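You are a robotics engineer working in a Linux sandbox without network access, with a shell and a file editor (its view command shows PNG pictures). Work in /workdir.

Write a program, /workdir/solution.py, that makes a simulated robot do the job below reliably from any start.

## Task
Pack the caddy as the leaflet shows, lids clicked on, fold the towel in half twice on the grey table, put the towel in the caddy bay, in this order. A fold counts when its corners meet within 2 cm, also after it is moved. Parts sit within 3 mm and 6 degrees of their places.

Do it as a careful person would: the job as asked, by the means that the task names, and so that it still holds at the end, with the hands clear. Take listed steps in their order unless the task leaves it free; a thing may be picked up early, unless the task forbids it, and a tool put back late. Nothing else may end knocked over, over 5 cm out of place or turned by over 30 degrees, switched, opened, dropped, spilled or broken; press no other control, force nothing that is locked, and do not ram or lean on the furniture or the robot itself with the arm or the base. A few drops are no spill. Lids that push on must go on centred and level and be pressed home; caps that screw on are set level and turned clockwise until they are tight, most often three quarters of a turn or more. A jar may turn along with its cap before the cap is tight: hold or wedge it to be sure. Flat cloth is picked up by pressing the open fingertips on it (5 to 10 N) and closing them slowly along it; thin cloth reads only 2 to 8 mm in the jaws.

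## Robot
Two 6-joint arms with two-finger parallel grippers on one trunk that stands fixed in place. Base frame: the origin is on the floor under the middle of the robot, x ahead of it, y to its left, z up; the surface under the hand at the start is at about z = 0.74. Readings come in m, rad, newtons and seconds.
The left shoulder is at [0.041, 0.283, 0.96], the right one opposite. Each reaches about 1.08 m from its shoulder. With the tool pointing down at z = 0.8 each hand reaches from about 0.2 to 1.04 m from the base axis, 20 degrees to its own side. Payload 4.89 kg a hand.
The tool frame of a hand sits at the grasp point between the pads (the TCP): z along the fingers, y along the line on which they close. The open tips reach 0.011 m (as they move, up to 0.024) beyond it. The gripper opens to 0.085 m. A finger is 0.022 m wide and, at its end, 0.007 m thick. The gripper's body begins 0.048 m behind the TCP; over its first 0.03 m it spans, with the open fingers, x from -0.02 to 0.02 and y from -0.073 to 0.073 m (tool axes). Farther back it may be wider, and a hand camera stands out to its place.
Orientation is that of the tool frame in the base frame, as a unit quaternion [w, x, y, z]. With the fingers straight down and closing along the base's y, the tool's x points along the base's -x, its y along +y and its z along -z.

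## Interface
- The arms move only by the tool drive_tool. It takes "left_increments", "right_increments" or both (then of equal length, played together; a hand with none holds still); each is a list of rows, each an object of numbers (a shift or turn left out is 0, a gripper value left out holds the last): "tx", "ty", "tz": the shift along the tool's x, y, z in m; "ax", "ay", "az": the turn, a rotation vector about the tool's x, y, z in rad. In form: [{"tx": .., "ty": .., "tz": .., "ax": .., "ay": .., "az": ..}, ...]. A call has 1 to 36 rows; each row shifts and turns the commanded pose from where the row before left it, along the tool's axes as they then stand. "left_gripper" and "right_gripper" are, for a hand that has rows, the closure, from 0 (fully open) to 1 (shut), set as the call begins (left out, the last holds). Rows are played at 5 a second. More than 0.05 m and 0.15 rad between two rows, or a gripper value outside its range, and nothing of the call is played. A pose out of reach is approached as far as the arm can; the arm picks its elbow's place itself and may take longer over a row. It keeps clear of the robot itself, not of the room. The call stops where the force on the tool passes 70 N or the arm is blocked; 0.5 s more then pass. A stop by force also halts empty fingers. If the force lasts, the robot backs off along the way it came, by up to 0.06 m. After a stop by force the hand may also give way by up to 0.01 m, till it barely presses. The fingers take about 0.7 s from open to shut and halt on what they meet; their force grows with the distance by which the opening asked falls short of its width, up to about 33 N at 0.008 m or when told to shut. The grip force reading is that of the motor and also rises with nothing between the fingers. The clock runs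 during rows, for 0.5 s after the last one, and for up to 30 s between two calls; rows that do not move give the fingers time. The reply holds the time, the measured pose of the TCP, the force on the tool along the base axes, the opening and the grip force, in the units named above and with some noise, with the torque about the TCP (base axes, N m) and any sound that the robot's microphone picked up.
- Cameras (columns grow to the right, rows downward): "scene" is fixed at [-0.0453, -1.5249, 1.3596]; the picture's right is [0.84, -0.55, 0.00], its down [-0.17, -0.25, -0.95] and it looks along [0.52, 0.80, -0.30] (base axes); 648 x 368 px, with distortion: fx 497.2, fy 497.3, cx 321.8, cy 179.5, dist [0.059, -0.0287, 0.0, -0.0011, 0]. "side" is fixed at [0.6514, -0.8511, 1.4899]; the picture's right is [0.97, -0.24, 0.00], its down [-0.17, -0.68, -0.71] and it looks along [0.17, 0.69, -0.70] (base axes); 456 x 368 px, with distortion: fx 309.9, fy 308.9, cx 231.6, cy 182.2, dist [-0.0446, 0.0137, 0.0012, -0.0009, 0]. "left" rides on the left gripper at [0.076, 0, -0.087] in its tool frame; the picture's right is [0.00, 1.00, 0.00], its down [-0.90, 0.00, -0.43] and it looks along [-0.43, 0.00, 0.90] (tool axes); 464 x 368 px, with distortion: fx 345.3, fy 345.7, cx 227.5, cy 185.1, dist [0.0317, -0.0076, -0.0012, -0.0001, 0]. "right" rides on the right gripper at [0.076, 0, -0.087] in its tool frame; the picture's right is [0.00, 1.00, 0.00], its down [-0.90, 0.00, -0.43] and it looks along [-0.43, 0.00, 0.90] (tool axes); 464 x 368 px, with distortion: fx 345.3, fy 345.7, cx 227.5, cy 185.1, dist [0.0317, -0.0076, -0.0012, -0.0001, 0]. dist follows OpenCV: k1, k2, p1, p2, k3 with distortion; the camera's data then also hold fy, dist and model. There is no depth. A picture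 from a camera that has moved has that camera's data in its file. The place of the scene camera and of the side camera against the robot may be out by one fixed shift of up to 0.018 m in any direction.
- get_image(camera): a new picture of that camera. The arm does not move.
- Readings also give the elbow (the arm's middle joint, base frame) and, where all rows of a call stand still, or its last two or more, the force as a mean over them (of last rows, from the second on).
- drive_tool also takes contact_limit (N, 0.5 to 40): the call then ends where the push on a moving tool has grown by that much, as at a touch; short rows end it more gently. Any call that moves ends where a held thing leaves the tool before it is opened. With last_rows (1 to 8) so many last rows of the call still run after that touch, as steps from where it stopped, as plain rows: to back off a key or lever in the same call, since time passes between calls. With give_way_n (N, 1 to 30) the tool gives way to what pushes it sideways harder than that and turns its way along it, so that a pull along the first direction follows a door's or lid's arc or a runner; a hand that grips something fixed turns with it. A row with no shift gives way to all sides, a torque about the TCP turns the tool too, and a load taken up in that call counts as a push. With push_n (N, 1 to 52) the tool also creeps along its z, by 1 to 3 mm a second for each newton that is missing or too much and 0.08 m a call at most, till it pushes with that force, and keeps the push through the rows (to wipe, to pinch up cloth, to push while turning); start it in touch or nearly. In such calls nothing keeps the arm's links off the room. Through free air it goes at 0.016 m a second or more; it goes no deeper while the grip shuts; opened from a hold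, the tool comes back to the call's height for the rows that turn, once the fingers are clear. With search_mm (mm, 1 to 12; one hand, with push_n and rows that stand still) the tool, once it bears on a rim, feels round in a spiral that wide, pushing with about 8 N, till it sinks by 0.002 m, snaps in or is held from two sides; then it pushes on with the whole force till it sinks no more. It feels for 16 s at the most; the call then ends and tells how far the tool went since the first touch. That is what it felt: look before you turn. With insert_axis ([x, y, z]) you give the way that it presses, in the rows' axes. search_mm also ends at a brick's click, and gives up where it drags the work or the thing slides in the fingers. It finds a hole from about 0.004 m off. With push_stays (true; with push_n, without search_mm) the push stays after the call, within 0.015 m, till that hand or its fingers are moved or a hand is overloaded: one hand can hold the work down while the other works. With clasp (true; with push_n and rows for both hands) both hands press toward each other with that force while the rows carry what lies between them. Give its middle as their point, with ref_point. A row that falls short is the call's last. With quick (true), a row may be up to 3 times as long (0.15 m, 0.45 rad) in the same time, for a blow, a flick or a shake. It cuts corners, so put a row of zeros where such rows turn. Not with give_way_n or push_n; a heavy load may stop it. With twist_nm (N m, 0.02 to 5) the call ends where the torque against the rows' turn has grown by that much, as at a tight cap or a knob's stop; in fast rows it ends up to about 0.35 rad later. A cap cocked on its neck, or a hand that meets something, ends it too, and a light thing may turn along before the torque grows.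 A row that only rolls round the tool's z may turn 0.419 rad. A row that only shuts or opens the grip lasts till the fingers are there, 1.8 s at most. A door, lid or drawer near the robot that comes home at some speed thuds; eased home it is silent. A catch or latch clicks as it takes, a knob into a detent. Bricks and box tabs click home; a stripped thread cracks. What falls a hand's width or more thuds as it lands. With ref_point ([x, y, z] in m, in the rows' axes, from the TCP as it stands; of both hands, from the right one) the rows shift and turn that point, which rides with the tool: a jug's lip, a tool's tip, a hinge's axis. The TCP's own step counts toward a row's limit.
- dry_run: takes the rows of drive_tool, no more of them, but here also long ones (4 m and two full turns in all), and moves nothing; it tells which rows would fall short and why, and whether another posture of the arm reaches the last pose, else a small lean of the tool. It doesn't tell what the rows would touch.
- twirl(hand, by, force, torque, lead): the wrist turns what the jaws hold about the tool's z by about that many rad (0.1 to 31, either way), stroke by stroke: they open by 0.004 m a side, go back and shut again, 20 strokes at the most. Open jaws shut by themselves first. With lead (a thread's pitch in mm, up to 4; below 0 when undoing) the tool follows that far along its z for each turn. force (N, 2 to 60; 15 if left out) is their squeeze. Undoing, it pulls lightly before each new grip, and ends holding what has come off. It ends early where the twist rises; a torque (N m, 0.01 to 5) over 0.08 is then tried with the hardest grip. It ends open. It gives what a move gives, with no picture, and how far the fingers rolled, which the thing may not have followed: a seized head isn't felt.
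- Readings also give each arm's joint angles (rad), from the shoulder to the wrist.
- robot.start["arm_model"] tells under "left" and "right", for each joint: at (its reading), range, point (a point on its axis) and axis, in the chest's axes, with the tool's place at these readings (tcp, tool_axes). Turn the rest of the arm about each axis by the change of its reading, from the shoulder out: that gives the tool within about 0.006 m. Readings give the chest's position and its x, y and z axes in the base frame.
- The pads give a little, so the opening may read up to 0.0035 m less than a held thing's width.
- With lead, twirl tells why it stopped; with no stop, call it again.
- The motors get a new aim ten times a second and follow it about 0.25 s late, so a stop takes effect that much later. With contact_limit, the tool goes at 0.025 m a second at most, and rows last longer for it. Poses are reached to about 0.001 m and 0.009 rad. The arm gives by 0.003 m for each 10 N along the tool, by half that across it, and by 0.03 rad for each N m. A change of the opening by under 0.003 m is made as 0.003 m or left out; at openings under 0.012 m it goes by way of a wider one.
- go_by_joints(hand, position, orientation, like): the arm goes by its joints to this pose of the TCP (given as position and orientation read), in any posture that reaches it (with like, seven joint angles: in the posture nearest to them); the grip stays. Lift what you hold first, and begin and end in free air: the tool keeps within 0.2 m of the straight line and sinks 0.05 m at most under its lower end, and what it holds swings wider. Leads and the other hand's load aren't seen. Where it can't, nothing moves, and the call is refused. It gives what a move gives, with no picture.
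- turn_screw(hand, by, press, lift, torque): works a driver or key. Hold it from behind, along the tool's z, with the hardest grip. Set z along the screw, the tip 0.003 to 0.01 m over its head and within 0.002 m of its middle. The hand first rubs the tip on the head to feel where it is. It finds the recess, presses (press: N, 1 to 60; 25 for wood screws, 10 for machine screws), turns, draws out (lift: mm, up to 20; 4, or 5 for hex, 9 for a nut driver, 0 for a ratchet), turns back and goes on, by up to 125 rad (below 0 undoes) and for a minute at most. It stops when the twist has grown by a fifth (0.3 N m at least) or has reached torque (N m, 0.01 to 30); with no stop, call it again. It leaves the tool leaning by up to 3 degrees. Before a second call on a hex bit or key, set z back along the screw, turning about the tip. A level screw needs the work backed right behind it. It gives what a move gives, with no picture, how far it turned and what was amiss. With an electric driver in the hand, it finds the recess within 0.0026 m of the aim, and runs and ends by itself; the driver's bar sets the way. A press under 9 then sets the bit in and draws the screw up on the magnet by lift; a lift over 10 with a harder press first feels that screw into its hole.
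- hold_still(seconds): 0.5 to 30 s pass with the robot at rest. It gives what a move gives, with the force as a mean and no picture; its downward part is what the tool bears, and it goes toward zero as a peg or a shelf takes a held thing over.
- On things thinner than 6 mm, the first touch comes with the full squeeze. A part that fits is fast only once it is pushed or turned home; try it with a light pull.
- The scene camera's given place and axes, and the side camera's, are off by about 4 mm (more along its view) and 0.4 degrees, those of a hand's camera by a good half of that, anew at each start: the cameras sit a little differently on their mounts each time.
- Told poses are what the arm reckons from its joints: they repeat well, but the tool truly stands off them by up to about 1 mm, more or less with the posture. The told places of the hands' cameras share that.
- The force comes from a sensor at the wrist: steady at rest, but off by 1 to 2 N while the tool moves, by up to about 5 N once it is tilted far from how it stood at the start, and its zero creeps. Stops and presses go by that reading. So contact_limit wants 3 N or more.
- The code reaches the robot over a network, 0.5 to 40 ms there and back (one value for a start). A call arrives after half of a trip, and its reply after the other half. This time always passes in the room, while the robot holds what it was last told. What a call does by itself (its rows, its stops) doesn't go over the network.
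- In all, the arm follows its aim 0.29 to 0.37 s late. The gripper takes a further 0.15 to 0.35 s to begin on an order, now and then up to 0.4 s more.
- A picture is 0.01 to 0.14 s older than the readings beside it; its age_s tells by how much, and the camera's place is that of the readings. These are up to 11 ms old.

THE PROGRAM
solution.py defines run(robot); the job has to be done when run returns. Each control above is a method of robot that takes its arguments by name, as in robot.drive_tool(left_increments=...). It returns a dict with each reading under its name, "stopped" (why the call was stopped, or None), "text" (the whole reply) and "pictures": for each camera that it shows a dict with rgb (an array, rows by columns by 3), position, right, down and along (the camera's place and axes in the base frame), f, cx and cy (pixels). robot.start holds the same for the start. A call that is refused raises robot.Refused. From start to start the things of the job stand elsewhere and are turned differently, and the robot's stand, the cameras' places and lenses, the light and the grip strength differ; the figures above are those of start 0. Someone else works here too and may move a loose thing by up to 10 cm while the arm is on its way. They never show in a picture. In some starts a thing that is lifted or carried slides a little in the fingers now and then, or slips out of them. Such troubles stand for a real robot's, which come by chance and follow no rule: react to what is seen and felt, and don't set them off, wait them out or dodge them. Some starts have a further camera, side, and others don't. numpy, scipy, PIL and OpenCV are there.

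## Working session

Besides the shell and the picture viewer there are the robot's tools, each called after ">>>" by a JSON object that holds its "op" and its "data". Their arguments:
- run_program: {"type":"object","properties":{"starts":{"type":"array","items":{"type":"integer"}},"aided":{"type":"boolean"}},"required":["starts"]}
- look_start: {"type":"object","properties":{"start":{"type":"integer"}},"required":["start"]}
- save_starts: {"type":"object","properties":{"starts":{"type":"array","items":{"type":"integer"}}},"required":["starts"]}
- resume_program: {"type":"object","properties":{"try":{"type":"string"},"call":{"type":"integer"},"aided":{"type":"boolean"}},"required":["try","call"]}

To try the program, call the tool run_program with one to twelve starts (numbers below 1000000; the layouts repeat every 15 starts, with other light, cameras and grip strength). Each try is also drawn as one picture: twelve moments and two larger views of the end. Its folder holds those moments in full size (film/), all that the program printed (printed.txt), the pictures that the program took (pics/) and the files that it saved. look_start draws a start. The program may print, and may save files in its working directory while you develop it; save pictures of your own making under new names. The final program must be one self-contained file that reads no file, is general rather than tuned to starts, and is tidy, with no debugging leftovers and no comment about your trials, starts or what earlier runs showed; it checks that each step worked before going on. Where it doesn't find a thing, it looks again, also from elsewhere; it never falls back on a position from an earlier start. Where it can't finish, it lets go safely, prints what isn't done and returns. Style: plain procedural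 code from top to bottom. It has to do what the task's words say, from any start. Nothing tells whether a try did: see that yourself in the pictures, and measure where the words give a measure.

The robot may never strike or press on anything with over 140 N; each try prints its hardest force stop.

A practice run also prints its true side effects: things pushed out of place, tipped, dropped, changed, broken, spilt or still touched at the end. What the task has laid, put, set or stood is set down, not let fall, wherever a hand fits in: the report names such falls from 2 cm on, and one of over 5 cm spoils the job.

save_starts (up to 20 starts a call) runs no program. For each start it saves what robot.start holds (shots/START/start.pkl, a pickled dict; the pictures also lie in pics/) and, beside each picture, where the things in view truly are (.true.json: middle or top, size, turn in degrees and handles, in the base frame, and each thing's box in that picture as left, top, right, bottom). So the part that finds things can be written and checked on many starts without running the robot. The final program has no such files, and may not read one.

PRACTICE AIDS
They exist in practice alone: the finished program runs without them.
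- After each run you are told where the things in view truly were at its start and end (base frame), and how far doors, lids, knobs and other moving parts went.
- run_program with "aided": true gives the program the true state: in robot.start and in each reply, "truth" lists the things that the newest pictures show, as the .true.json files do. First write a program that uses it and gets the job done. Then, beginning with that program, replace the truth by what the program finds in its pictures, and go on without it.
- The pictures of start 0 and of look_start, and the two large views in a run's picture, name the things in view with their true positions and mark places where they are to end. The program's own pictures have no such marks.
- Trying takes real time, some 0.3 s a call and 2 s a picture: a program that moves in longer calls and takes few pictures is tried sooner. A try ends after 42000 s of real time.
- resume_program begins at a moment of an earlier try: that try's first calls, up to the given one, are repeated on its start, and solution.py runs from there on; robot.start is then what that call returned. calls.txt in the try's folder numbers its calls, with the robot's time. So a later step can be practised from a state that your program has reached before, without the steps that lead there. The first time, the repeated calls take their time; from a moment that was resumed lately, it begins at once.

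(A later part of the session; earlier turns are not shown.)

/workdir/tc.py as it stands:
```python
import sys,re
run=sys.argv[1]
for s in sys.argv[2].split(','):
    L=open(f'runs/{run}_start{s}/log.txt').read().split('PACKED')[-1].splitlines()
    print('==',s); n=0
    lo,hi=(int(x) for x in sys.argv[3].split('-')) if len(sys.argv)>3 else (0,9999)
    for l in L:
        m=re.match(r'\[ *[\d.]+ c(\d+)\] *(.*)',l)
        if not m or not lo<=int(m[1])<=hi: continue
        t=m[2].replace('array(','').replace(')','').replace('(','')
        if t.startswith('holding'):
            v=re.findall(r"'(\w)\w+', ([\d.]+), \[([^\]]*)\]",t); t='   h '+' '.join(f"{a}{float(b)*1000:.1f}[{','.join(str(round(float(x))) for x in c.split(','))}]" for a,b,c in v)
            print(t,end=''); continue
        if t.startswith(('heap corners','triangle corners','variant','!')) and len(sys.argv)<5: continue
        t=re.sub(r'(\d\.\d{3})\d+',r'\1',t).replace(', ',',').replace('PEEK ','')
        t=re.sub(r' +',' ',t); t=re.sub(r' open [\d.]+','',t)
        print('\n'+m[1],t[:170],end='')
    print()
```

```bash
cd /workdir && python3 tc.py 014 32,34
```

```text
== 32

287 survey [[921,364,3],[934,206,3],[834,229,47],[688,360,3]] d [159,167,233,112,290,201] top 56 tips []
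287 near corners [[0.686,0.356],[0.796,0.142]] 0.240 area 0.428
289 close look [ 7.473 -2.084]
291 pressed 0.003 [-2. -0.4 2.9]
296 pinched [[921,364,3],[934,206,3],[832,230,47],[725,341,2]] d [159,167,197,114,249,161] top 56 tips [[724,337,2]]   h l4.1[0,0,5]   h l4.1[0,0,-1]   h l4.1[-1,-1,0]
301 trailed [[775,147,3],[769,-64,7],[730,200,17],[829,399,39]] d [211,71,260,267,468,223] top 50 tips [[822,398,38]]
301 trail length 0.464 [ 0.771 -0.064]
303 close look [-1.375 0.416]
305 pressed 0.004 [-0.5 0. 1.9]
310 pinched [[775,149,3],[773,-29,8],[730,201,17],[829,398,39]] d [178,70,257,234,432,222] top 50 tips [[822,397,38],[776,-26,2]]   h r4.1[-2,-1,6] l4.1[-1,0,0]   h r4.1[0,0,-1] l4.1[-1,0,0]   h r4.1[0,1,-1] l4.1[0,-1,1]
313 hang2 [[620,-2,3],[550,-90,116],[539,210,-89],[557,311,110]] d [159,245,337,364,401,224] top 129 tips [[550,313,109],[550,-89,110]]   h r4.1[0,1,-1] l4.1[-1,-1,0]
315 draped [[763,-2,3],[854,-91,18],[626,207,3],[861,308,12]] d [128,250,325,376,399,256] top 43 tips [[854,311,12],[854,-90,12]]   h l4.1[-1,-1,0]
322 close look [ 2.172 -0.382]
324 pressed 0.003 [-0.8 0.4 2. ]
329 pinched [[763,6,3],[861,-99,6],[665,199,3],[861,313,20]] d [144,216,323,357,412,227] top 42 tips [[854,311,19],[666,197,2]]   h r4.8[-1,1,5] l4.1[-1,-1,0]   h r4.8[0,0,-1] l4.1[0,-1,0]   h r4.8[0,1,-1] l4.1[-1,0,1]
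332 hang2 [[552,153,-90],[564,-114,-95],[551,-86,287],[551,131,286]] d [267,446,377,383,453,217] top 297 tips [[549,126,285],[551,-88,287]]   h r4.8[0,0,0] l4.1[-1,-1,1]
334 draped [[584,179,3],[570,-95,-4],[959,-85,13],[959,133,10]] d [274,459,378,389,451,218] top 32 tips [[957,128,9],[960,-87,13]]
339 survey [[584,179,3],[570,-95,-6],[977,-108,15],[988,146,20]] d [275,487,406,408,483,254] top 20 tips []
339 near corners [[0.580,0.173],[ 0.569 ,-0.094]] 0.268 area 0.987
342 hem corners {'left': [0.584,0.181],'right': [ 0.575,-0.097]} 0.278
343 hem [[584,179,3],[570,-95,-6],[977,-108,15],[988,146,20]] d [275,487,406,408,483,254] top 20 tips []
350 hem corners {'left': [0.574,0.179],'right': [ 0.577,-0.1 ]} 0.279
351 hem [[573,177,-2],[571,-97,-9],[978,-108,14],[981,153,20]] d [274,495,409,408,481,261] top 20 tips []
353 under [[573,177,-2],[572,-96,-9],[978,-108,14],[981,153,20]] d [273,495,409,407,480,261] top 20 tips []
357 ajar [[607,152,35],[577,-80,36],[978,-108,14],[981,153,20]] d [234,454,374,403,467,261] top 36 tips []
361 clasped [[604,152,25],[577,-81,36],[978,-108,14],[981,153,20]] d [235,456,377,403,467,261] top 36 tips [[606,162,23],[609,-83,23]]   h r2.9[2,2,1] l4.3[0,1,2]   h r2.9[0,1,-1] l4.1[0,-1,0]   h r2.9[0,1,0] l4.1[-1,0,1]
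364 hang2 [[551,131,286],[549,-97,314],[522,-128,-98],[508,138,-104]] d [230,464,392,414,481,266] top 314 tips [[551,141,280],[549,-99,280]]   h r2.9[0,0,0] l4.1[-1,-1,0]
366 draped [[952,130,39],[948,-102,69],[585,-142,-2],[586,126,-22]] d [234,459,371,372,437,269] top 69 tips [[951,139,32],[952,-102,35]]   h r2.9[0,0,-1] l4.1[0,-1,0]
368 back [[671,130,115],[670,-98,143],[586,-142,-3],[586,126,-23]] d [230,308,162,174,291,269] top 143 tips [[670,140,110],[670,-100,109]]
370 hem corners {'left': [0.589,0.138],'right': [ 0.587 ,-0.142]} 0.280   h r2.9[1,3,1] l4.1[0,1,2]
372 over [[615,108,32],[585,-120,42],[585,-142,-4],[586,126,-23]] d [230,254,65,51,254,269] top 42 tips [[621,118,29],[618,-122,29]]
374 opened [[594,121,39],[586,-124,37],[585,-142,-4],[585,126,-23]] d [245,267,63,45,257,269] top 39 tips []
377 rectangle [0.19 0.285 0.198 0.266] 0.058 [[0.582,-0.138],[0.772,-0.137],[0.775,0.148],[0.577,0.127]]
378 fold1 [[578,126,14],[582,-135,14],[585,-142,-4],[585,126,-23]] d [261,269,38,20,264,269] top 16 tips []
381 under [[578,126,15],[582,-135,14],[585,-142,-4],[592,127,-20]] d [261,269,38,20,264,270] top 16 tips []
385 ajar [[601,111,39],[581,-134,13],[584,-141,-6],[577,126,24]] d [247,257,32,20,260,269] top 39 tips []
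388 clasped [[597,111,30],[581,-134,13],[584,-141,-6],[579,126,36]] d [246,255,24,20,261,270] top 36 tips [[609,110,23]]   h l5.3[0,1,2]
390 close look [ 0.384 -1.776]
392 pressed 0.006 [-0.4 0.8 2.5]
398 pinched [[597,111,30],[582,-134,13],[584,-140,-5],[579,126,36]] d [246,254,24,19,261,269] top 36 tips [[609,110,23],[754,113,6]]   h r4.3[2,2,5] l5.3[0,1,2]   h r3.1[0,0,0] l5.3[0,2,1]
400 mid [[599,-7,123],[582,-137,14],[585,-143,-5],[587,-6,148]] d [170,187,28,20,187,205] top 148 tips [[612,-6,119],[744,1,104]]   h r3.1[0,0,1] l5.3[0,1,2]
402 over [[601,-117,37],[582,-137,14],[585,-143,-4],[583,-139,46]] d [36,51,30,19,32,50] top 56 tips [[614,-121,33],[750,-110,25]]
406 far let go [[601,-117,37],[582,-137,14],[585,-143,-4],[582,-139,46]] d [36,51,30,19,32,50] top 55 tips [[614,-121,33]]
408 opened [[586,-125,32],[583,-137,14],[584,-143,-4],[585,-143,48]] d [22,40,24,19,35,52] top 48 tips []
411 rectangle [0.216 0.132 0.219 0.133] 0.031 [[0.578,-0.147],[0.795,-0.144],[0.789,-0.011],[0.569,-0.014]]
412 fold2 [[577,-133,14],[582,-138,10],[584,-143,-4],[577,-141,29]] d [8,22,17,15,20,34] top 40 tips []
414 under [[577,-133,14],[582,-138,10],[584,-143,-4],[577,-141,29]] d [8,22,17,15,20,34] top 40 tips []
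418 ajar [[590,-137,29],[590,-140,23],[588,-143,11],[597,-132,51]] d [7,19,24,13,30,42] top 51 tips []
421 clasped [[592,-136,31],[593,-140,28],[590,-142,16],[592,-139,39]] d [5,16,9,13,11,23] top 45 tips [[608,-113,23]]   h r9.1[1,2,1]
421 low 0.058   h r8.9[0,0,-1]
423 carry [[683,-311,265],[682,-308,263],[680,-301,265],[682,-325,269]] d [4,10,15,8,18,24] top 275 tips [[708,-311,250]]   h r9.1[-2,0,0]
425 in bay [[667,-483,66],[667,-480,68],[664,-476,75],[667,-493,55]] d [4,12,15,9,18,26] top 78 tips [[694,-471,58]]
429 rectangle [0.129 0.179 0.108 0.212] 0.025 [[0.655,-0.504],[0.785,-0.511],[0.761,-0.332],[0.660,-0.292]]
429 in caddy frame [[-0.072,-0.106],[0.056,-0.103],[0.019,0.072],[-0.084,0.105]]
430 end [[654,-497,15],[659,-502,18],[657,-501,32],[654,-505,7]] d [8,18,11,14,12,25] top 60 tips []
430 wall 3232.487
== 34

297 survey [[856,259,4],[876,100,3],[751,115,70],[619,256,3]] d [160,190,237,143,301,204] top 70 tips []
297 near corners [[0.621,0.255],[0.662,0.102]] 0.158 area 0.436
299 close look [ 2.274 -2.415]
301 pressed 0.003 [-0.7 -0.8 2.2]
306 pinched [[856,259,5],[876,100,3],[751,114,70],[651,235,2]] d [160,190,206,143,262,171] top 70 tips [[652,234,1]]   h l4.4[-1,-1,6]   h l4.0[0,-1,1]   h l4.0[0,-2,0]
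311 trailed [[747,162,3],[816,-67,3],[606,281,3],[821,399,39]] d [239,185,251,406,467,248] top 54 tips [[819,398,38]]
311 trail length 0.465 [ 0.816 -0.068]
313 close look [-1. 1.523]
315 pressed 0.005 [0.4 0.1 2. ]
321 pinched [[746,162,3],[810,-30,4],[606,281,3],[821,398,40]] d [202,184,250,372,430,248] top 54 tips [[820,397,38],[815,-28,3]]   h r4.4[-1,-2,5] l4.0[-1,0,0]   h r4.4[0,0,-1] l4.0[0,-2,-1]   h r4.0[-1,0,0] l4.0[0,-1,-1]
324 hang2 [[610,-2,-95],[546,-95,113],[418,218,-73],[552,313,111]] d [237,293,381,386,408,247] top 125 tips [[549,313,110],[550,-92,111]]   h r4.0[-1,1,1] l4.0[0,-1,0]
326 draped [[682,-22,3],[850,-93,14],[628,206,3],[857,312,13]] d [183,234,377,373,405,253] top 44 tips [[855,311,12],[854,-90,12]]   h l4.0[0,0,-1]
333 close look [2.736 0.501]
335 pressed 0.004 [-0.2 0.3 2. ]
340 pinched [[679,-12,3],[847,-108,3],[671,200,3],[857,313,21]] d [193,212,371,355,422,218] top 47 tips [[855,311,20],[672,200,3]]   h r4.7[-2,-1,6] l4.0[0,0,0]   h r4.4[0,0,-1] l4.0[0,-1,0]   h r4.4[-1,0,0] l4.0[-1,-1,0]
343 hang2 [[557,148,-105],[555,-123,-94],[551,-87,287],[549,129,287]] d [271,457,393,383,457,216] top 301 tips [[549,128,285],[551,-87,286]]   h r4.4[-1,-1,0] l4.0[0,-1,0]
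345 draped [[584,175,2],[572,-98,-3],[959,-91,12],[958,128,13]] d [273,460,377,387,448,219] top 37 tips [[959,127,11],[960,-91,12]]
350 survey [[584,175,2],[572,-98,-3],[976,-106,14],[985,134,20]] d [273,482,403,404,474,240] top 37 tips []
350 near corners [[0.584,0.173],[ 0.571,-0.098]] 0.271 area 0.958
353 hem corners {'left': [0.584,0.174],'right': [ 0.575,-0.100]} 0.274
354 hem [[584,175,2],[572,-98,-3],[976,-106,14],[985,134,20]] d [273,482,403,404,474,240] top 37 tips []
361 hem corners {'left': [0.577,0.174],'right': [ 0.576,-0.100]} 0.275
362 hem [[574,173,-5],[572,-98,-4],[976,-106,14],[979,138,19]] d [271,490,407,404,471,244] top 37 tips []
364 under [[574,173,-5],[572,-98,-4],[976,-106,14],[979,138,19]] d [271,490,407,404,471,244] top 37 tips []
368 ajar [[606,157,37],[583,-86,40],[976,-106,14],[979,138,19]] d [244,455,374,394,455,244] top 40 tips []
372 clasped [[602,153,27],[580,-90,34],[976,-106,14],[979,138,19]] d [244,455,377,397,460,244] top 37 tips [[608,158,24],[608,-84,23]]   h r3.2[1,-4,1] l2.9[-1,-3,4]   h r2.9[0,0,-1] l2.9[0,-1,-1]   h r2.9[0,0,0] l2.9[0,-1,1]
375 hang2 [[551,135,290],[550,-107,312],[501,-133,-97],[519,132,-112]] d [243,473,403,413,488,266] top 312 tips [[551,140,280],[550,-100,280]]   h r2.9[0,0,-1] l2.9[-1,-1,0]
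377 draped [[950,136,44],[948,-109,65],[585,-138,-6],[581,128,-18]] d [246,459,374,371,445,266] top 65 tips [[950,140,34],[952,-100,34]]   h r2.9[0,0,-1] l2.9[0,0,0]
379 back [[671,135,119],[670,-107,140],[585,-138,-7],[583,128,-19]] d [243,313,164,173,297,266] top 140 tips [[671,140,109],[670,-100,109]]
381 hem corners {'left': [0.583,0.132],'right': [ 0.587 ,-0.138]} 0.271   h r2.9[1,-3,1] l2.9[-2,-3,4]
383 over [[605,112,33],[588,-128,41],[585,-138,-8],[582,128,-19]] d [241,254,59,50,263,266] top 41 tips [[614,117,29],[618,-122,29]]
385 opened [[585,122,32],[590,-135,40],[585,-138,-8],[582,128,-20]] d [257,263,52,48,270,266] top 40 tips []
388 rectangle [0.205 0.266 0.201 0.271] 0.058 [[0.581,-0.145],[0.787,-0.126],[0.777,0.140],[0.576,0.125]]
389 fold1 [[577,126,5],[581,-142,12],[585,-138,-8],[582,129,-20]] d [268,264,26,21,273,267] top 38 tips []
392 under [[577,126,5],[581,-142,12],[585,-138,-8],[582,129,-20]] d [268,264,26,21,273,267] top 38 tips []
396 ajar [[584,123,35],[581,-142,12],[585,-138,-8],[575,126,22]] d [266,265,16,21,268,266] top 38 tips []
399 clasped [[585,123,35],[581,-142,12],[584,-138,-8],[579,128,34]] d [266,265,8,21,271,269] top 38 tips [[609,109,23]]   h l4.7[-1,-3,4]
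401 close look [0.110 0.564]
403 pressed 0.007 [-0.4 0.6 2.3]
409 pinched [[584,123,35],[581,-142,12],[584,-138,-8],[579,127,34]] d [266,265,6,21,270,268] top 35 tips [[608,109,24],[757,99,4]]   h r10.1[-2,0,6] l4.7[0,-3,4]   h r10.1[1,-1,0] l5.1[0,-2,4]
411 mid [[591,-12,143],[582,-147,12],[585,-143,-7],[590,-9,152]] d [188,199,10,20,197,208] top 152 tips [[611,-11,121],[753,5,92]]   h r10.1[-2,-3,0] l5.1[3,-1,4]
413 over [[590,-137,42],[582,-148,12],[585,-144,-7],[591,-151,44]] d [33,50,14,20,33,52] top 45 tips [[615,-128,33],[763,-89,23]]
417 far let go [[589,-137,42],[582,-148,12],[585,-144,-7],[589,-151,44]] d [33,50,14,20,33,52] top 46 tips [[614,-128,33]]
419 opened [[588,-143,32],[582,-148,13],[585,-144,-7],[594,-156,41]] d [21,39,17,21,31,50] top 44 tips []
422 rectangle [0.217 0.122 0.232 0.143 ] 0.032 [[0.591,-0.164],[0.806,-0.133],[0.795,-0.011],[0.563,-0.024]]
423 fold2 [[587,-144,17],[582,-148,13],[585,-144,-7],[589,-156,28]] d [8,24,16,21,18,37] top 44 tips []
425 under [[587,-144,17],[582,-148,13],[585,-144,-7],[589,-156,28]] d [8,24,16,21,18,37] top 44 tips []
429 ajar [[598,-155,30],[599,-149,24],[596,-147,19],[605,-154,46]] d [9,14,17,6,23,29] top 46 tips []
432 clasped [[598,-154,30],[601,-149,27],[600,-147,25],[603,-154,43]] d [7,9,14,3,17,20] top 47 tips [[617,-131,23]]   h r9.1[1,-3,1]
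432 low 0.058   h r9.1[-1,0,-1]
434 carry [[673,-131,236],[680,-129,235],[682,-127,237],[673,-148,239]] d [7,10,17,3,21,23] top 251 tips [[697,-131,220]]   h r9.1[3,-2,-4]
436 in bay [[672,-534,66],[679,-532,68],[681,-533,71],[672,-545,53]] d [8,10,17,4,21,23] top 76 tips [[696,-519,57]]
440 rectangle [0.134 0.211 0.148 0.201] 0.030 [[0.663,-0.564],[0.797,-0.556],[0.795,-0.344],[0.647,-0.363]]
440 in caddy frame [[-0.070,-0.114],[0.063,-0.106],[0.061,0.104],[-0.086,0.086]]
441 end [[667,-557,16],[671,-546,20],[681,-550,30],[664,-566,7]] d [12,21,13,15,25,33] top 48 tips []
441 wall 3319.131
```

```bash
cd /workdir && python3 tc.py 014 24,25,30 0-420 | grep -vE "close look|pressed|pinched|trail"
```

```text
== 24

259 survey [[855,273,4],[870,116,2],[766,89,50],[622,268,3]] d [158,210,233,118,291,234] top 55 tips []
259 near corners [[0.618,0.265],[0.676,0.103]] 0.172 area 0.426
286 hang2 [[688,9,4],[549,-90,114],[533,206,-95],[556,311,112]] d [203,270,347,363,401,233] top 128 tips [[550,313,111],[549,-90,111]]   h l5.3[0,0,0] r4.0[1,0,0]
288 draped [[721,17,3],[855,-90,14],[626,211,3],[861,311,13]] d [172,216,326,378,401,256] top 32 tips [[855,313,12],[855,-89,11]]   h l5.3[1,-1,-1]
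306 hang2 [[601,127,-99],[528,-121,-96],[549,-85,288],[551,131,289]] d [259,444,391,386,461,216] top 301 tips [[550,127,288],[549,-87,287]]   h l5.3[0,0,0] r2.9[0,1,0]
308 draped [[583,176,0],[571,-99,-9],[959,-86,13],[959,129,12]] d [275,458,379,389,451,215] top 32 tips [[958,125,11],[959,-88,12]]
313 survey [[582,176,0],[571,-99,-11],[979,-112,8],[991,144,15]] d [275,491,411,409,486,256] top 15 tips []
313 near corners [[0.577,0.173],[ 0.568,-0.096]] 0.269 area 0.991
316 hem corners {'left': [0.584,0.176],'right': [ 0.578,-0.101]} 0.279
317 hem [[582,176,0],[571,-99,-11],[979,-112,8],[991,144,15]] d [275,491,411,409,486,256] top 15 tips []
324 hem corners {'left': [0.583,0.177],'right': [ 0.583,-0.105]} 0.282
325 hem [[577,174,-13],[574,-101,-18],[978,-112,7],[981,154,15]] d [275,493,405,405,481,266] top 15 tips []
336 hem corners {'left': [0.591,0.177],'right': [ 0.589,-0.106]} 0.283
337 hem [[584,171,-29],[575,-100,-33],[967,-108,7],[970,160,15]] d [271,475,389,394,475,268] top 15 tips []
348 hem corners {'left': [0.592,0.177],'right': [ 0.589,-0.109]} 0.286
349 hem [[599,168,-53],[584,-102,-58],[943,-106,7],[945,162,15]] d [270,444,353,365,453,268] top 15 tips []
357 Trying again: the towel's hem doesn't come to lie over the table's edge
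361 survey [[604,167,-80],[591,-102,-86],[917,-105,7],[918,163,15]] d [269,424,328,339,433,268] top 15 tips []
361 near corners [[0.581,0.169],[ 0.584,-0.104]] 0.273 area 0.827
364 hem corners {'left': [0.592,0.177],'right': [ 0.592,-0.108]} 0.285
365 hem [[604,167,-80],[591,-102,-86],[917,-105,7],[918,163,15]] d [269,424,328,339,433,268] top 15 tips []
376 hem corners {'left': [0.592,0.178],'right': [ 0.592,-0.107]} 0.285
377 hem [[609,167,-111],[591,-100,-117],[885,-105,7],[887,164,15]] d [268,405,305,319,418,269] top 15 tips []
388 hem corners {'left': [0.592,0.176],'right': [ 0.590,-0.108 ]} 0.284
389 hem [[612,163,-142],[589,-100,-148],[854,-104,7],[856,164,15]] d [264,390,290,307,409,268] top 15 tips []
400 hem corners {'left': [0.592,0.177 ],'right': [ 0.592,-0.107]} 0.284
401 hem [[616,163,-173],[589,-99,-178],[824,-104,7],[826,165,15]] d [263,383,282,299,404,269] top 15 tips []
409 Trying again: the towel's hem doesn't come to lie over the table's edge
413 survey [[615,162,-219],[592,-99,-224],[778,-104,7],[780,165,15]] d [262,385,286,297,403,269] top 15 tips []
413 near corners [[0.584 ,0.169],[ 0.583,-0.103]] 0.272 area 0.494
== 25

348 survey [[841,455,3],[896,293,3],[783,316,38],[610,401,3]] d [171,155,237,121,306,196] top 56 tips []
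348 near corners [[0.608,0.405],[0.673,0.281]] 0.140 area 0.434
374 hang2 [[608,8,-115],[550,-73,118],[427,226,-75],[554,310,113]] d [253,286,382,377,383,242] top 129 tips [[550,312,111],[550,-71,111]]   h l6.1[-1,0,0] r6.8[0,1,0]
376 draped [[650,11,3],[855,-72,20],[630,224,3],[859,308,14]] d [222,214,363,372,380,244] top 30 tips [[855,310,12],[855,-71,12]]   h l6.1[-1,1,-1]
393 hang2 [[585,173,-100],[542,-90,-106],[549,-63,280],[548,140,280]] d [267,449,383,387,449,203] top 296 tips [[549,138,278],[550,-62,278]]   h l6.1[0,0,0] r3.6[0,0,0]
395 draped [[589,207,3],[576,-67,-17],[951,-63,13],[952,143,16]] d [275,452,369,376,432,206] top 32 tips [[952,141,13],[952,-62,12]]
400 survey [[589,207,3],[577,-67,-18],[974,-91,13],[993,162,18]] d [275,487,407,399,476,254] top 18 tips []
400 near corners [[0.585,0.209],[ 0.573,-0.06 ]] 0.269 area 0.991
403 hem corners {'left': [0.592,0.208],'right': [ 0.584,-0.069]} 0.278
404 hem [[589,207,3],[577,-67,-18],[974,-91,13],[993,162,18]] d [275,487,407,399,476,254] top 18 tips []
415 hem corners {'left': [0.587,0.209],'right': [ 0.588,-0.073]} 0.283
416 hem [[578,204,-17],[583,-68,-35],[961,-91,14],[977,174,18]] d [273,484,402,382,465,266] top 18 tips []
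== 30

308 survey [[889,351,3],[908,199,3],[805,199,56],[671,371,3]] d [153,182,219,116,293,224] top 56 tips []
308 near corners [[0.675,0.372],[0.766,0.142]] 0.247 area 0.437
334 hang2 [[570,0,-108],[550,-91,111],[440,215,-85],[551,313,112]] d [238,252,383,380,404,246] top 122 tips [[550,313,111],[550,-90,110]]   h l4.8[0,0,0] r3.6[-1,0,0]
336 draped [[656,-6,3],[854,-89,13],[627,207,3],[855,313,12]] d [215,215,376,373,402,252] top 31 tips [[855,313,11],[854,-88,12]]   h l4.8[0,-1,-1]
354 hang2 [[557,138,-104],[552,-129,-90],[549,-87,289],[546,125,286]] d [267,453,390,381,454,212] top 300 tips [[549,126,286],[550,-87,288]]   h l4.8[0,0,-1] r3.6[0,0,0]
356 draped [[583,178,2],[568,-96,-4],[958,-87,13],[959,127,14]] d [274,459,380,390,450,214] top 32 tips [[961,129,14],[959,-87,13]]
361 survey [[583,178,2],[569,-96,-6],[974,-110,17],[991,142,16]] d [274,486,410,406,485,253] top 17 tips []
361 near corners [[0.587,0.179],[ 0.572,-0.09 ]] 0.269 area 0.997
364 hem corners {'left': [0.586,0.176],'right': [ 0.575,-0.098 ]} 0.274
365 hem [[583,178,2],[569,-96,-6],[974,-110,17],[991,142,16]] d [274,486,410,406,485,253] top 17 tips []
372 hem corners {'left': [0.582,0.178],'right': [ 0.584,-0.101]} 0.280
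373 hem [[573,176,-11],[573,-97,-18],[974,-111,15],[980,151,16]] d [273,494,409,403,478,262] top 16 tips []
384 hem corners {'left': [0.591,0.180],'right': [ 0.592,-0.103]} 0.284
385 hem [[578,176,-28],[580,-96,-39],[961,-110,14],[969,154,16]] d [272,480,394,385,466,264] top 16 tips []
396 hem corners {'left': [0.593,0.18 ],'right': [ 0.591 ,-0.105]} 0.285
397 hem [[587,176,-56],[581,-95,-64],[935,-109,13],[943,155,16]] d [271,455,364,363,447,264] top 16 tips []
405 Trying again: the towel's hem doesn't come to lie over the table's edge
409 survey [[591,175,-87],[582,-97,-91],[908,-105,13],[913,159,16]] d [272,435,338,342,432,264] top 16 tips []
409 near corners [[0.588,0.173],[ 0.587,-0.099]] 0.272 area 0.821
412 hem corners {'left': [0.595,0.178 ],'right': [ 0.59 ,-0.105]} 0.283
413 hem [[591,175,-87],[582,-97,-91],[908,-105,13],[913,159,16]] d [272,435,338,342,432,264] top 16 tips []
```

```bash
cd /workdir && for s in 24 25 26 27 28 29 30 31 32 33 34 35; do echo "== $s"; python3 tc.py 014 $s | grep -E " hem \[|hem corners" | head -2 | cut -c1-130; done; python3 tc.py 014 26 | grep -vE "close look|pressed|pinched" | cut -c1-170; ls runs/014_start32/ | tr '\n' ' ' | tail -c 1500
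```

```text
== 24
316 hem corners {'left': [0.584,0.176],'right': [ 0.578,-0.101]} 0.279
317 hem [[582,176,0],[571,-99,-11],[979,-112,8],[991,144,15]] d [275,491,411,409,486,256] top 15 tips []
== 25
403 hem corners {'left': [0.592,0.208],'right': [ 0.584,-0.069]} 0.278
404 hem [[589,207,3],[577,-67,-18],[974,-91,13],[993,162,18]] d [275,487,407,399,476,254] top 18 tips []
== 26
== 27
369 hem corners {'left': [0.601 ,0.210],'right': [ 0.574,-0.064]} 0.276
370 hem [[601,210,3],[568,-62,-11],[971,-109,13],[1007,149,17]] d [274,489,411,406,488,261] top 17 tips []
== 28
336 hem corners {'left': [0.585,0.179],'right': [ 0.578,-0.101]} 0.281
337 hem [[584,179,3],[573,-98,-12],[977,-110,16],[990,147,17]] d [278,488,407,405,485,257] top 17 tips []
== 29
361 hem corners {'left': [0.594,0.215],'right': [ 0.580,-0.062]} 0.279
362 hem [[577,-62,-5],[590,214,7],[988,172,3],[989,-60,3]] d [277,473,412,400,484,232] top 32 tips []
== 30
364 hem corners {'left': [0.586,0.176],'right': [ 0.575,-0.098 ]} 0.274
365 hem [[583,178,2],[569,-96,-6],[974,-110,17],[991,142,16]] d [274,486,410,406,485,253] top 17 tips []
== 31
376 hem corners {'left': [0.583,0.147],'right': [ 0.572,-0.132]} 0.279
377 hem [[980,-90,13],[946,139,3],[575,144,-14],[571,-131,1]] d [232,469,411,371,462,275] top 31 tips []
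== 32
342 hem corners {'left': [0.584,0.181],'right': [ 0.575,-0.097]} 0.278
343 hem [[584,179,3],[570,-95,-6],[977,-108,15],[988,146,20]] d [275,487,406,408,483,254] top 20 tips []
== 33
362 hem corners {'left': [0.596,0.200],'right': [ 0.573,-0.077 ]} 0.278
363 hem [[596,199,3],[569,-74,-6],[975,-109,14],[1002,148,17]] d [274,488,409,408,487,258] top 17 tips []
== 34
353 hem corners {'left': [0.584,0.174],'right': [ 0.575,-0.100]} 0.274
354 hem [[584,175,2],[572,-98,-3],[976,-106,14],[985,134,20]] d [273,482,403,404,474,240] top 37 tips []
== 35
335 hem corners {'left': [0.594,0.239],'right': [ 0.572,-0.033]} 0.274
336 hem [[593,238,3],[567,-32,-7],[974,-53,14],[987,203,18]] d [271,480,396,408,482,256] top 18 tips []
== 26

279 survey [[860,486,3],[942,344,6],[829,284,43],[651,443,3]] d [164,208,213,133,307,242] top 60 tips []
279 near corners [[0.651,0.443 ],[0.727,0.315]] 0.148 area 0.420
293 trailed [[874,79,3],[725,28,11],[660,272,3],[829,456,41]] d [158,288,382,253,441,253] top 53 tips [[823,456,41]]
293 trail length 0.439 [0.727 0.027]
305 hang2 [[701,69,3],[547,-35,120],[455,208,-36],[555,367,109]] d [220,285,348,303,402,237] top 121 tips [[549,370,109],[550,-33,110]]   h r2.6[0,0,0] l3.8[0,0,0]
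307 draped [[816,0,3],[853,-34,22],[722,181,3],[862,364,14]] d [54,204,367,252,398,231] top 44 tips [[856,367,14],[855,-33,13]]   h l3.8[0,0,1]
325 hang2 [[528,-53,76],[490,-88,24],[536,99,136],[555,313,147]] d [73,164,374,223,424,215] top 167 tips [[550,317,146],[550,-33,148]]   h r4.8[0,0,1] l3.8[0,0,1]
327 draped [[818,-45,8],[777,-110,10],[905,116,7],[898,309,12]] d [77,183,363,260,436,193] top 35 tips [[892,314,12],[892,-34,14]]   h l3.8[0,0,1]
344 hang2 [[545,-95,132],[544,-151,135],[621,34,186],[550,187,287]] d [56,159,322,207,371,197] top 321 tips [[549,184,286],[550,-30,288]]   h r6.1[1,-1,0] l3.8[0,0,1]
346 draped [[815,-83,3],[794,-120,3],[878,80,18],[961,187,13]] d [43,175,307,217,350,136] top 43 tips [[960,184,13],[959,-32,13]]
351 survey [[814,-83,3],[794,-120,3],[882,82,9],[1001,206,9]] d [42,179,344,220,386,172] top 41 tips []
351 near corners [[0.756,0.022],[ 0.792,-0.119]] 0.145 area 0.437
366 trailed [[756,455,3],[708,413,3],[718,118,7],[814,109,3]] d [64,339,351,295,322,97] top 56 tips [[818,457,39]]
366 trail length 0.381 [0.851 0.077]
384 trailed [[806,127,5],[737,54,6],[762,433,13],[813,438,39]] d [100,309,313,380,393,57] top 57 tips [[820,458,41]]
384 trail length 0.412 [0.739 0.054]
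396 hang2 [[601,63,-124],[550,-33,126],[523,311,-43],[533,354,109]] d [273,272,379,384,388,158] top 126 tips [[550,368,110],[550,-33,110]]   h r2.6[0,0,0] l6.4[0,0,4]
398 draped [[649,65,3],[856,-33,28],[686,301,3],[837,354,15]] d [230,239,345,376,388,160] top 35 tips [[855,367,13],[855,-33,12]]   h l4.8[0,0,1]
415 hang2 [[551,-32,147],[538,-2,-88],[513,208,43],[536,306,150]] d [237,264,338,249,389,147] top 162 tips [[550,318,146],[550,-33,147]]   h r3.5[0,1,0] l4.8[-1,-1,4]
417 draped [[894,-33,14],[676,32,5],[776,197,3],[875,304,20]] d [228,259,338,193,337,147] top 39 tips [[893,315,13],[893,-34,13]]   h l4.5[0,0,1]
422 Trying again: can't make out a short side of the towel
430 survey [[841,125,3],[738,11,3],[781,255,3],[723,282,31]] d [154,143,198,248,273,70] top 56 tips []
430 near corners [[0.702,0.298],[0.715,0.02 ]] 0.278 area 0.293
445 trailed [[761,86,3],[669,74,4],[835,388,3],[825,454,50]] d [93,311,376,355,413,82] top 54 tips [[821,456,39]]
445 trail length 0.411 [0.67 0.073]
457 hang2 [[597,51,-113],[551,-34,114],[550,326,5],[552,366,121]] d [247,303,395,376,400,123] top 125 tips [[550,369,111],[550,-33,110]]   h r4.8[0,1,0] l4.5[-2,-2,6]
459 draped [[650,46,3],[855,-34,16],[765,332,22],[858,365,26]] d [220,309,382,377,399,99] top 41 tips [[855,368,15],[854,-34,12]]   h l4.5[0,0,1]
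476 hang2 [[552,-31,148],[541,29,-82],[481,251,120],[551,314,156]] d [238,292,345,306,371,101] top 161 tips [[549,318,146],[550,-34,148]]   h r3.8[0,1,1] l4.5[-2,0,3]
478 draped [[893,-32,12],[678,84,3],[822,254,36],[895,310,24]] d [244,296,342,225,314,93] top 48 tips [[893,314,14],[892,-34,12]]   h l4.5[0,0,1]
483 Trying again: can't make out a short side of the towel
491 survey [[813,87,9],[694,9,6],[818,257,3],[751,311,24]] d [142,170,233,277,308,89] top 63 tips []
491 near corners [[0.73 ,0.335],[0.695 ,0.008]] 0.328 area 0.325
505 trailed [[826,454,56],[734,283,3],[632,32,8],[864,106,6]] d [201,467,354,271,220,244] top 56 tips [[824,454,39]]
505 trail length 0.463 [0.633 0.032]
518 hang2 [[552,368,127],[507,188,-18],[546,-37,125],[569,57,-127]] d [235,405,402,269,181,270] top 127 tips [[550,369,109],[550,-33,110]]   h r5.8[0,-1,1] l2.6[-1,0,1]
520 draped [[856,365,28],[733,176,10],[850,-37,27],[630,65,3]] d [226,402,376,244,152,244] top 36 tips [[854,367,11],[854,-34,12]]   h l2.6[0,0,0]
538 hang2 [[551,187,305],[528,-7,179],[587,-83,149],[517,-92,67]] d [232,314,368,101,141,108] top 305 tips [[549,184,287],[548,-30,286]]   h r3.8[0,0,3] l2.6[-1,0,1]
540 draped [[959,187,30],[850,1,8],[839,-62,3],[725,-71,3]] d [217,278,349,64,144,114] top 40 tips [[959,184,12],[958,-29,12]]
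542 wall 5554.616
ck.pkl 237_right_click_lid.pkl 249_right_search_for.pkl 251_right_pick.pkl 259_right_search_for.pkl 261_right_search_for.pkl 263_right_search_for.pkl 265_right_pick.pkl 273_right_stow_watch.pkl 282_right_stow_watch.pkl 284_right_stow_watch.pkl 286_left_survey.pkl 287_left_survey.png 289_left_edge_near.pkl 296_right_pinched.png 300_right_trail.pkl 301_scene_trailed.png 303_right_edge_near.pkl 310_scene_pinched.png 313_scene_hang2.png 315_scene_draped.png 320_right_spread.pkl 322_right_edge_near.pkl 329_scene_pinched.png 332_scene_hang2.png 334_scene_draped.png 338_left_survey.pkl 339_left_survey.png 341_left_edge_near.pkl 342_right_edge_near.pkl 343_scene_hem.png 349_left_edge_near.pkl 350_right_edge_near.pkl 351_scene_hem.png 353_scene_under.png 357_scene_ajar.png 359_left_clasped.png 360_right_clasped.png 361_scene_clasped.png 364_scene_hang2.png 366_scene_draped.png 368_scene_back.png 369_left_edge_near.pkl 370_right_edge_near.pkl 372_scene_over.png 374_scene_opened.png 377_right_survey.pkl 378_right_fold1.png 381_scene_under.png 385_scene_ajar.png 387_left_clasped.png 388_scene_clasped.png 390_right_edge_near.pkl 398_scene_pinched.png 400_scene_mid.png 402_scene_over.png 406_right_farletgo.png 408_scene_opened.png 411_right_survey.pkl 412_right_fold2.png 414_left_under.png 418_left_ajar.png 420_right_clasped.png 421_left_clasped.png 423_left_carry.png 425_left_inbay.png 429_right_stow_towel.pkl 430_right_end.png calls.txt film film.png log.txt pics printed.txt solution.py 
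```

```bash
cd /workdir && cat off.py mont.py t_y.py; cd runs/014_start32; python3 ../../mont.py ../../v/a.png 3 1 $(ls *_scene_{hem,under,ajar,clasped,hang2,draped,back,over,opened}.png | awk -F_ '$1>=350 && $1<=375')
```

```text
import pickle,cv2,numpy as np,glob,sys
np.set_printoptions(precision=4,suppress=True,linewidth=200)
exec(open('/workdir/final.py').read())
from mont import mont
def lv(f):
    pic,truth,reply,st=pickle.load(open(f,'rb'))
    state.clear(); state.update(st); state['reply']=reply
    hand=f.split('/')[-1].split('_')[1]
    return make_view(pic,hand,pose_of(hand),float(reading(hand,'opening'))),truth
def img(view,k=2):
    im=np.clip(view['rgb'][:,:,::-1],0,255).astype(np.uint8)
    return cv2.resize(im,None,fx=k,fy=k,interpolation=cv2.INTER_CUBIC)
def dots(im,px,col=(0,255,255),k=2,r=1):
    for p in np.reshape(px,(-1,2)):
        if np.isfinite(p).all() and np.abs(p).max()<5000: cv2.circle(im,tuple(np.round(((p+.5)*k-.5)*8).astype(int)),r*8,col,-1,shift=3)
def tr(truth,name): return [t for t in truth if name in t['name']]
import sys, cv2, numpy as np
def mont(ims, out, cols=3, scale=1.0, labels=None):
    ims=[cv2.imread(i) if isinstance(i,str) else i for i in ims]
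    ims=[cv2.resize(i,None,fx=scale,fy=scale,interpolation=cv2.INTER_CUBIC if scale>1 else cv2.INTER_AREA) for i in ims]
    ims=[cv2.cvtColor(i,cv2.COLOR_GRAY2BGR) if i.ndim==2 else i for i in ims]
    h=max(i.shape[0] for i in ims); w=max(i.shape[1] for i in ims)
    rows=(len(ims)+cols-1)//cols
    M=np.zeros((rows*h,cols*w,3),np.uint8)
    for k,i in enumerate(ims):
        i=i.copy()
        if labels: cv2.putText(i,str(labels[k]),(4,14),cv2.FONT_HERSHEY_SIMPLEX,0.5,(0,255,255),1,cv2.LINE_AA)
        M[k//cols*h:k//cols*h+i.shape[0],k%cols*w:k%cols*w+i.shape[1]]=i
    cv2.imwrite(out,M)
if __name__=='__main__':
    f=sys.argv[4:]
    mont(f,sys.argv[1],int(sys.argv[2]),float(sys.argv[3]),[ '/'.join(x.split('/')[-3::2]) for x in f])
from off import *
import sys
def plan(f,cell=0.002,mid=(0.8,0.15),hx=0.25,hy=0.4):
    v,t=lv(f)
    g=plan_grid(mid,hx,hy,cell)
    im=np.clip(plan_view(v,v['rgb'],g,TABLE+0.005),0,255).astype(np.uint8)[::-1,::-1,::-1].copy()
    tw=tr(t or [],'towel')
    if tw:
        for k,c in enumerate(tw[0]['own_corners']):
            p=on_level(v,project(v,np.array(c)),TABLE+0.005)
            x,y=int((mid[1]+hy-p[1])/cell),int((mid[0]+hx-p[0])/cell)
            cv2.circle(im,(x,y),2,(0,255,255),-1); cv2.putText(im,'%d:%d'%(k,(c[2]-TABLE)*1000),(x+3,y-3),0,0.4,(0,255,0),1)
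    return im
if __name__=='__main__':
    fs=sorted(glob.glob(sys.argv[1]))
    fs=fs[int(sys.argv[2]):int(sys.argv[3])]
    print(len(fs))
    mont([plan(f) for f in fs],'v/a.png',5,labels=[f.split('start')[1][:-4] for f in fs])
```

View /workdir/v/a.png

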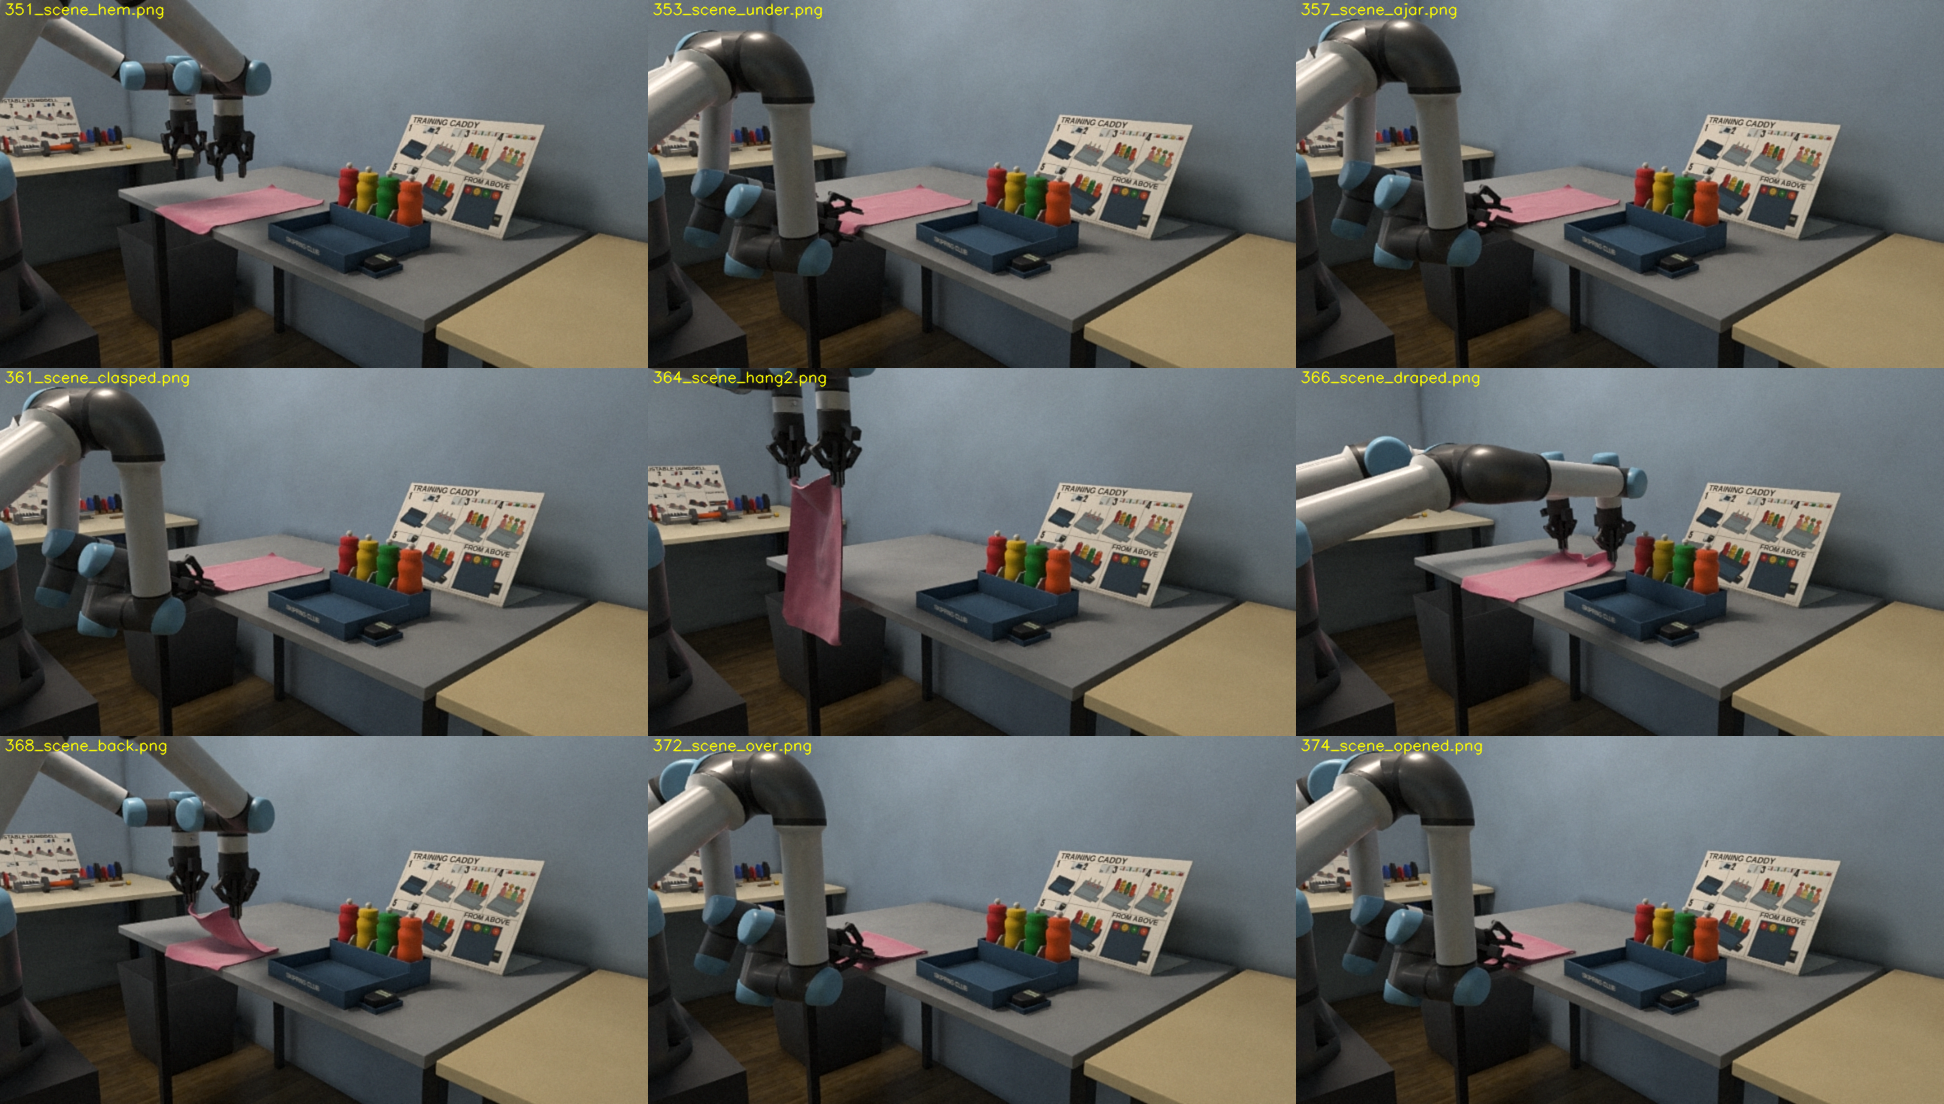

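```bash
cd /workdir && R=runs/014_start32; Q=runs/014_start34; ls $Q | grep png | tr '\n' ' '; python3 mont.py v/b.png 4 1 $R/378_right_fold1.png $R/406_right_farletgo.png $R/412_right_fold2.png $R/430_right_end.png $Q/389_right_fold1.png $Q/417_right_farletgo.png $Q/423_right_fold2.png $Q/441_right_end.png $R/359_left_clasped.png $R/360_right_clasped.png $R/387_left_clasped.png $R/420_right_clasped.png
```

```text
297_left_survey.png 306_right_pinched.png 311_scene_trailed.png 321_scene_pinched.png 324_scene_hang2.png 326_scene_draped.png 340_scene_pinched.png 343_scene_hang2.png 345_scene_draped.png 350_left_survey.png 354_scene_hem.png 362_scene_hem.png 364_scene_under.png 368_scene_ajar.png 370_left_clasped.png 371_right_clasped.png 372_scene_clasped.png 375_scene_hang2.png 377_scene_draped.png 379_scene_back.png 383_scene_over.png 385_scene_opened.png 389_right_fold1.png 392_scene_under.png 396_scene_ajar.png 398_left_clasped.png 399_scene_clasped.png 409_scene_pinched.png 411_scene_mid.png 413_scene_over.png 417_right_farletgo.png 419_scene_opened.png 423_right_fold2.png 425_left_under.png 429_left_ajar.png 431_right_clasped.png 432_left_clasped.png 434_left_carry.png 436_left_inbay.png 441_right_end.png film.png 
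```

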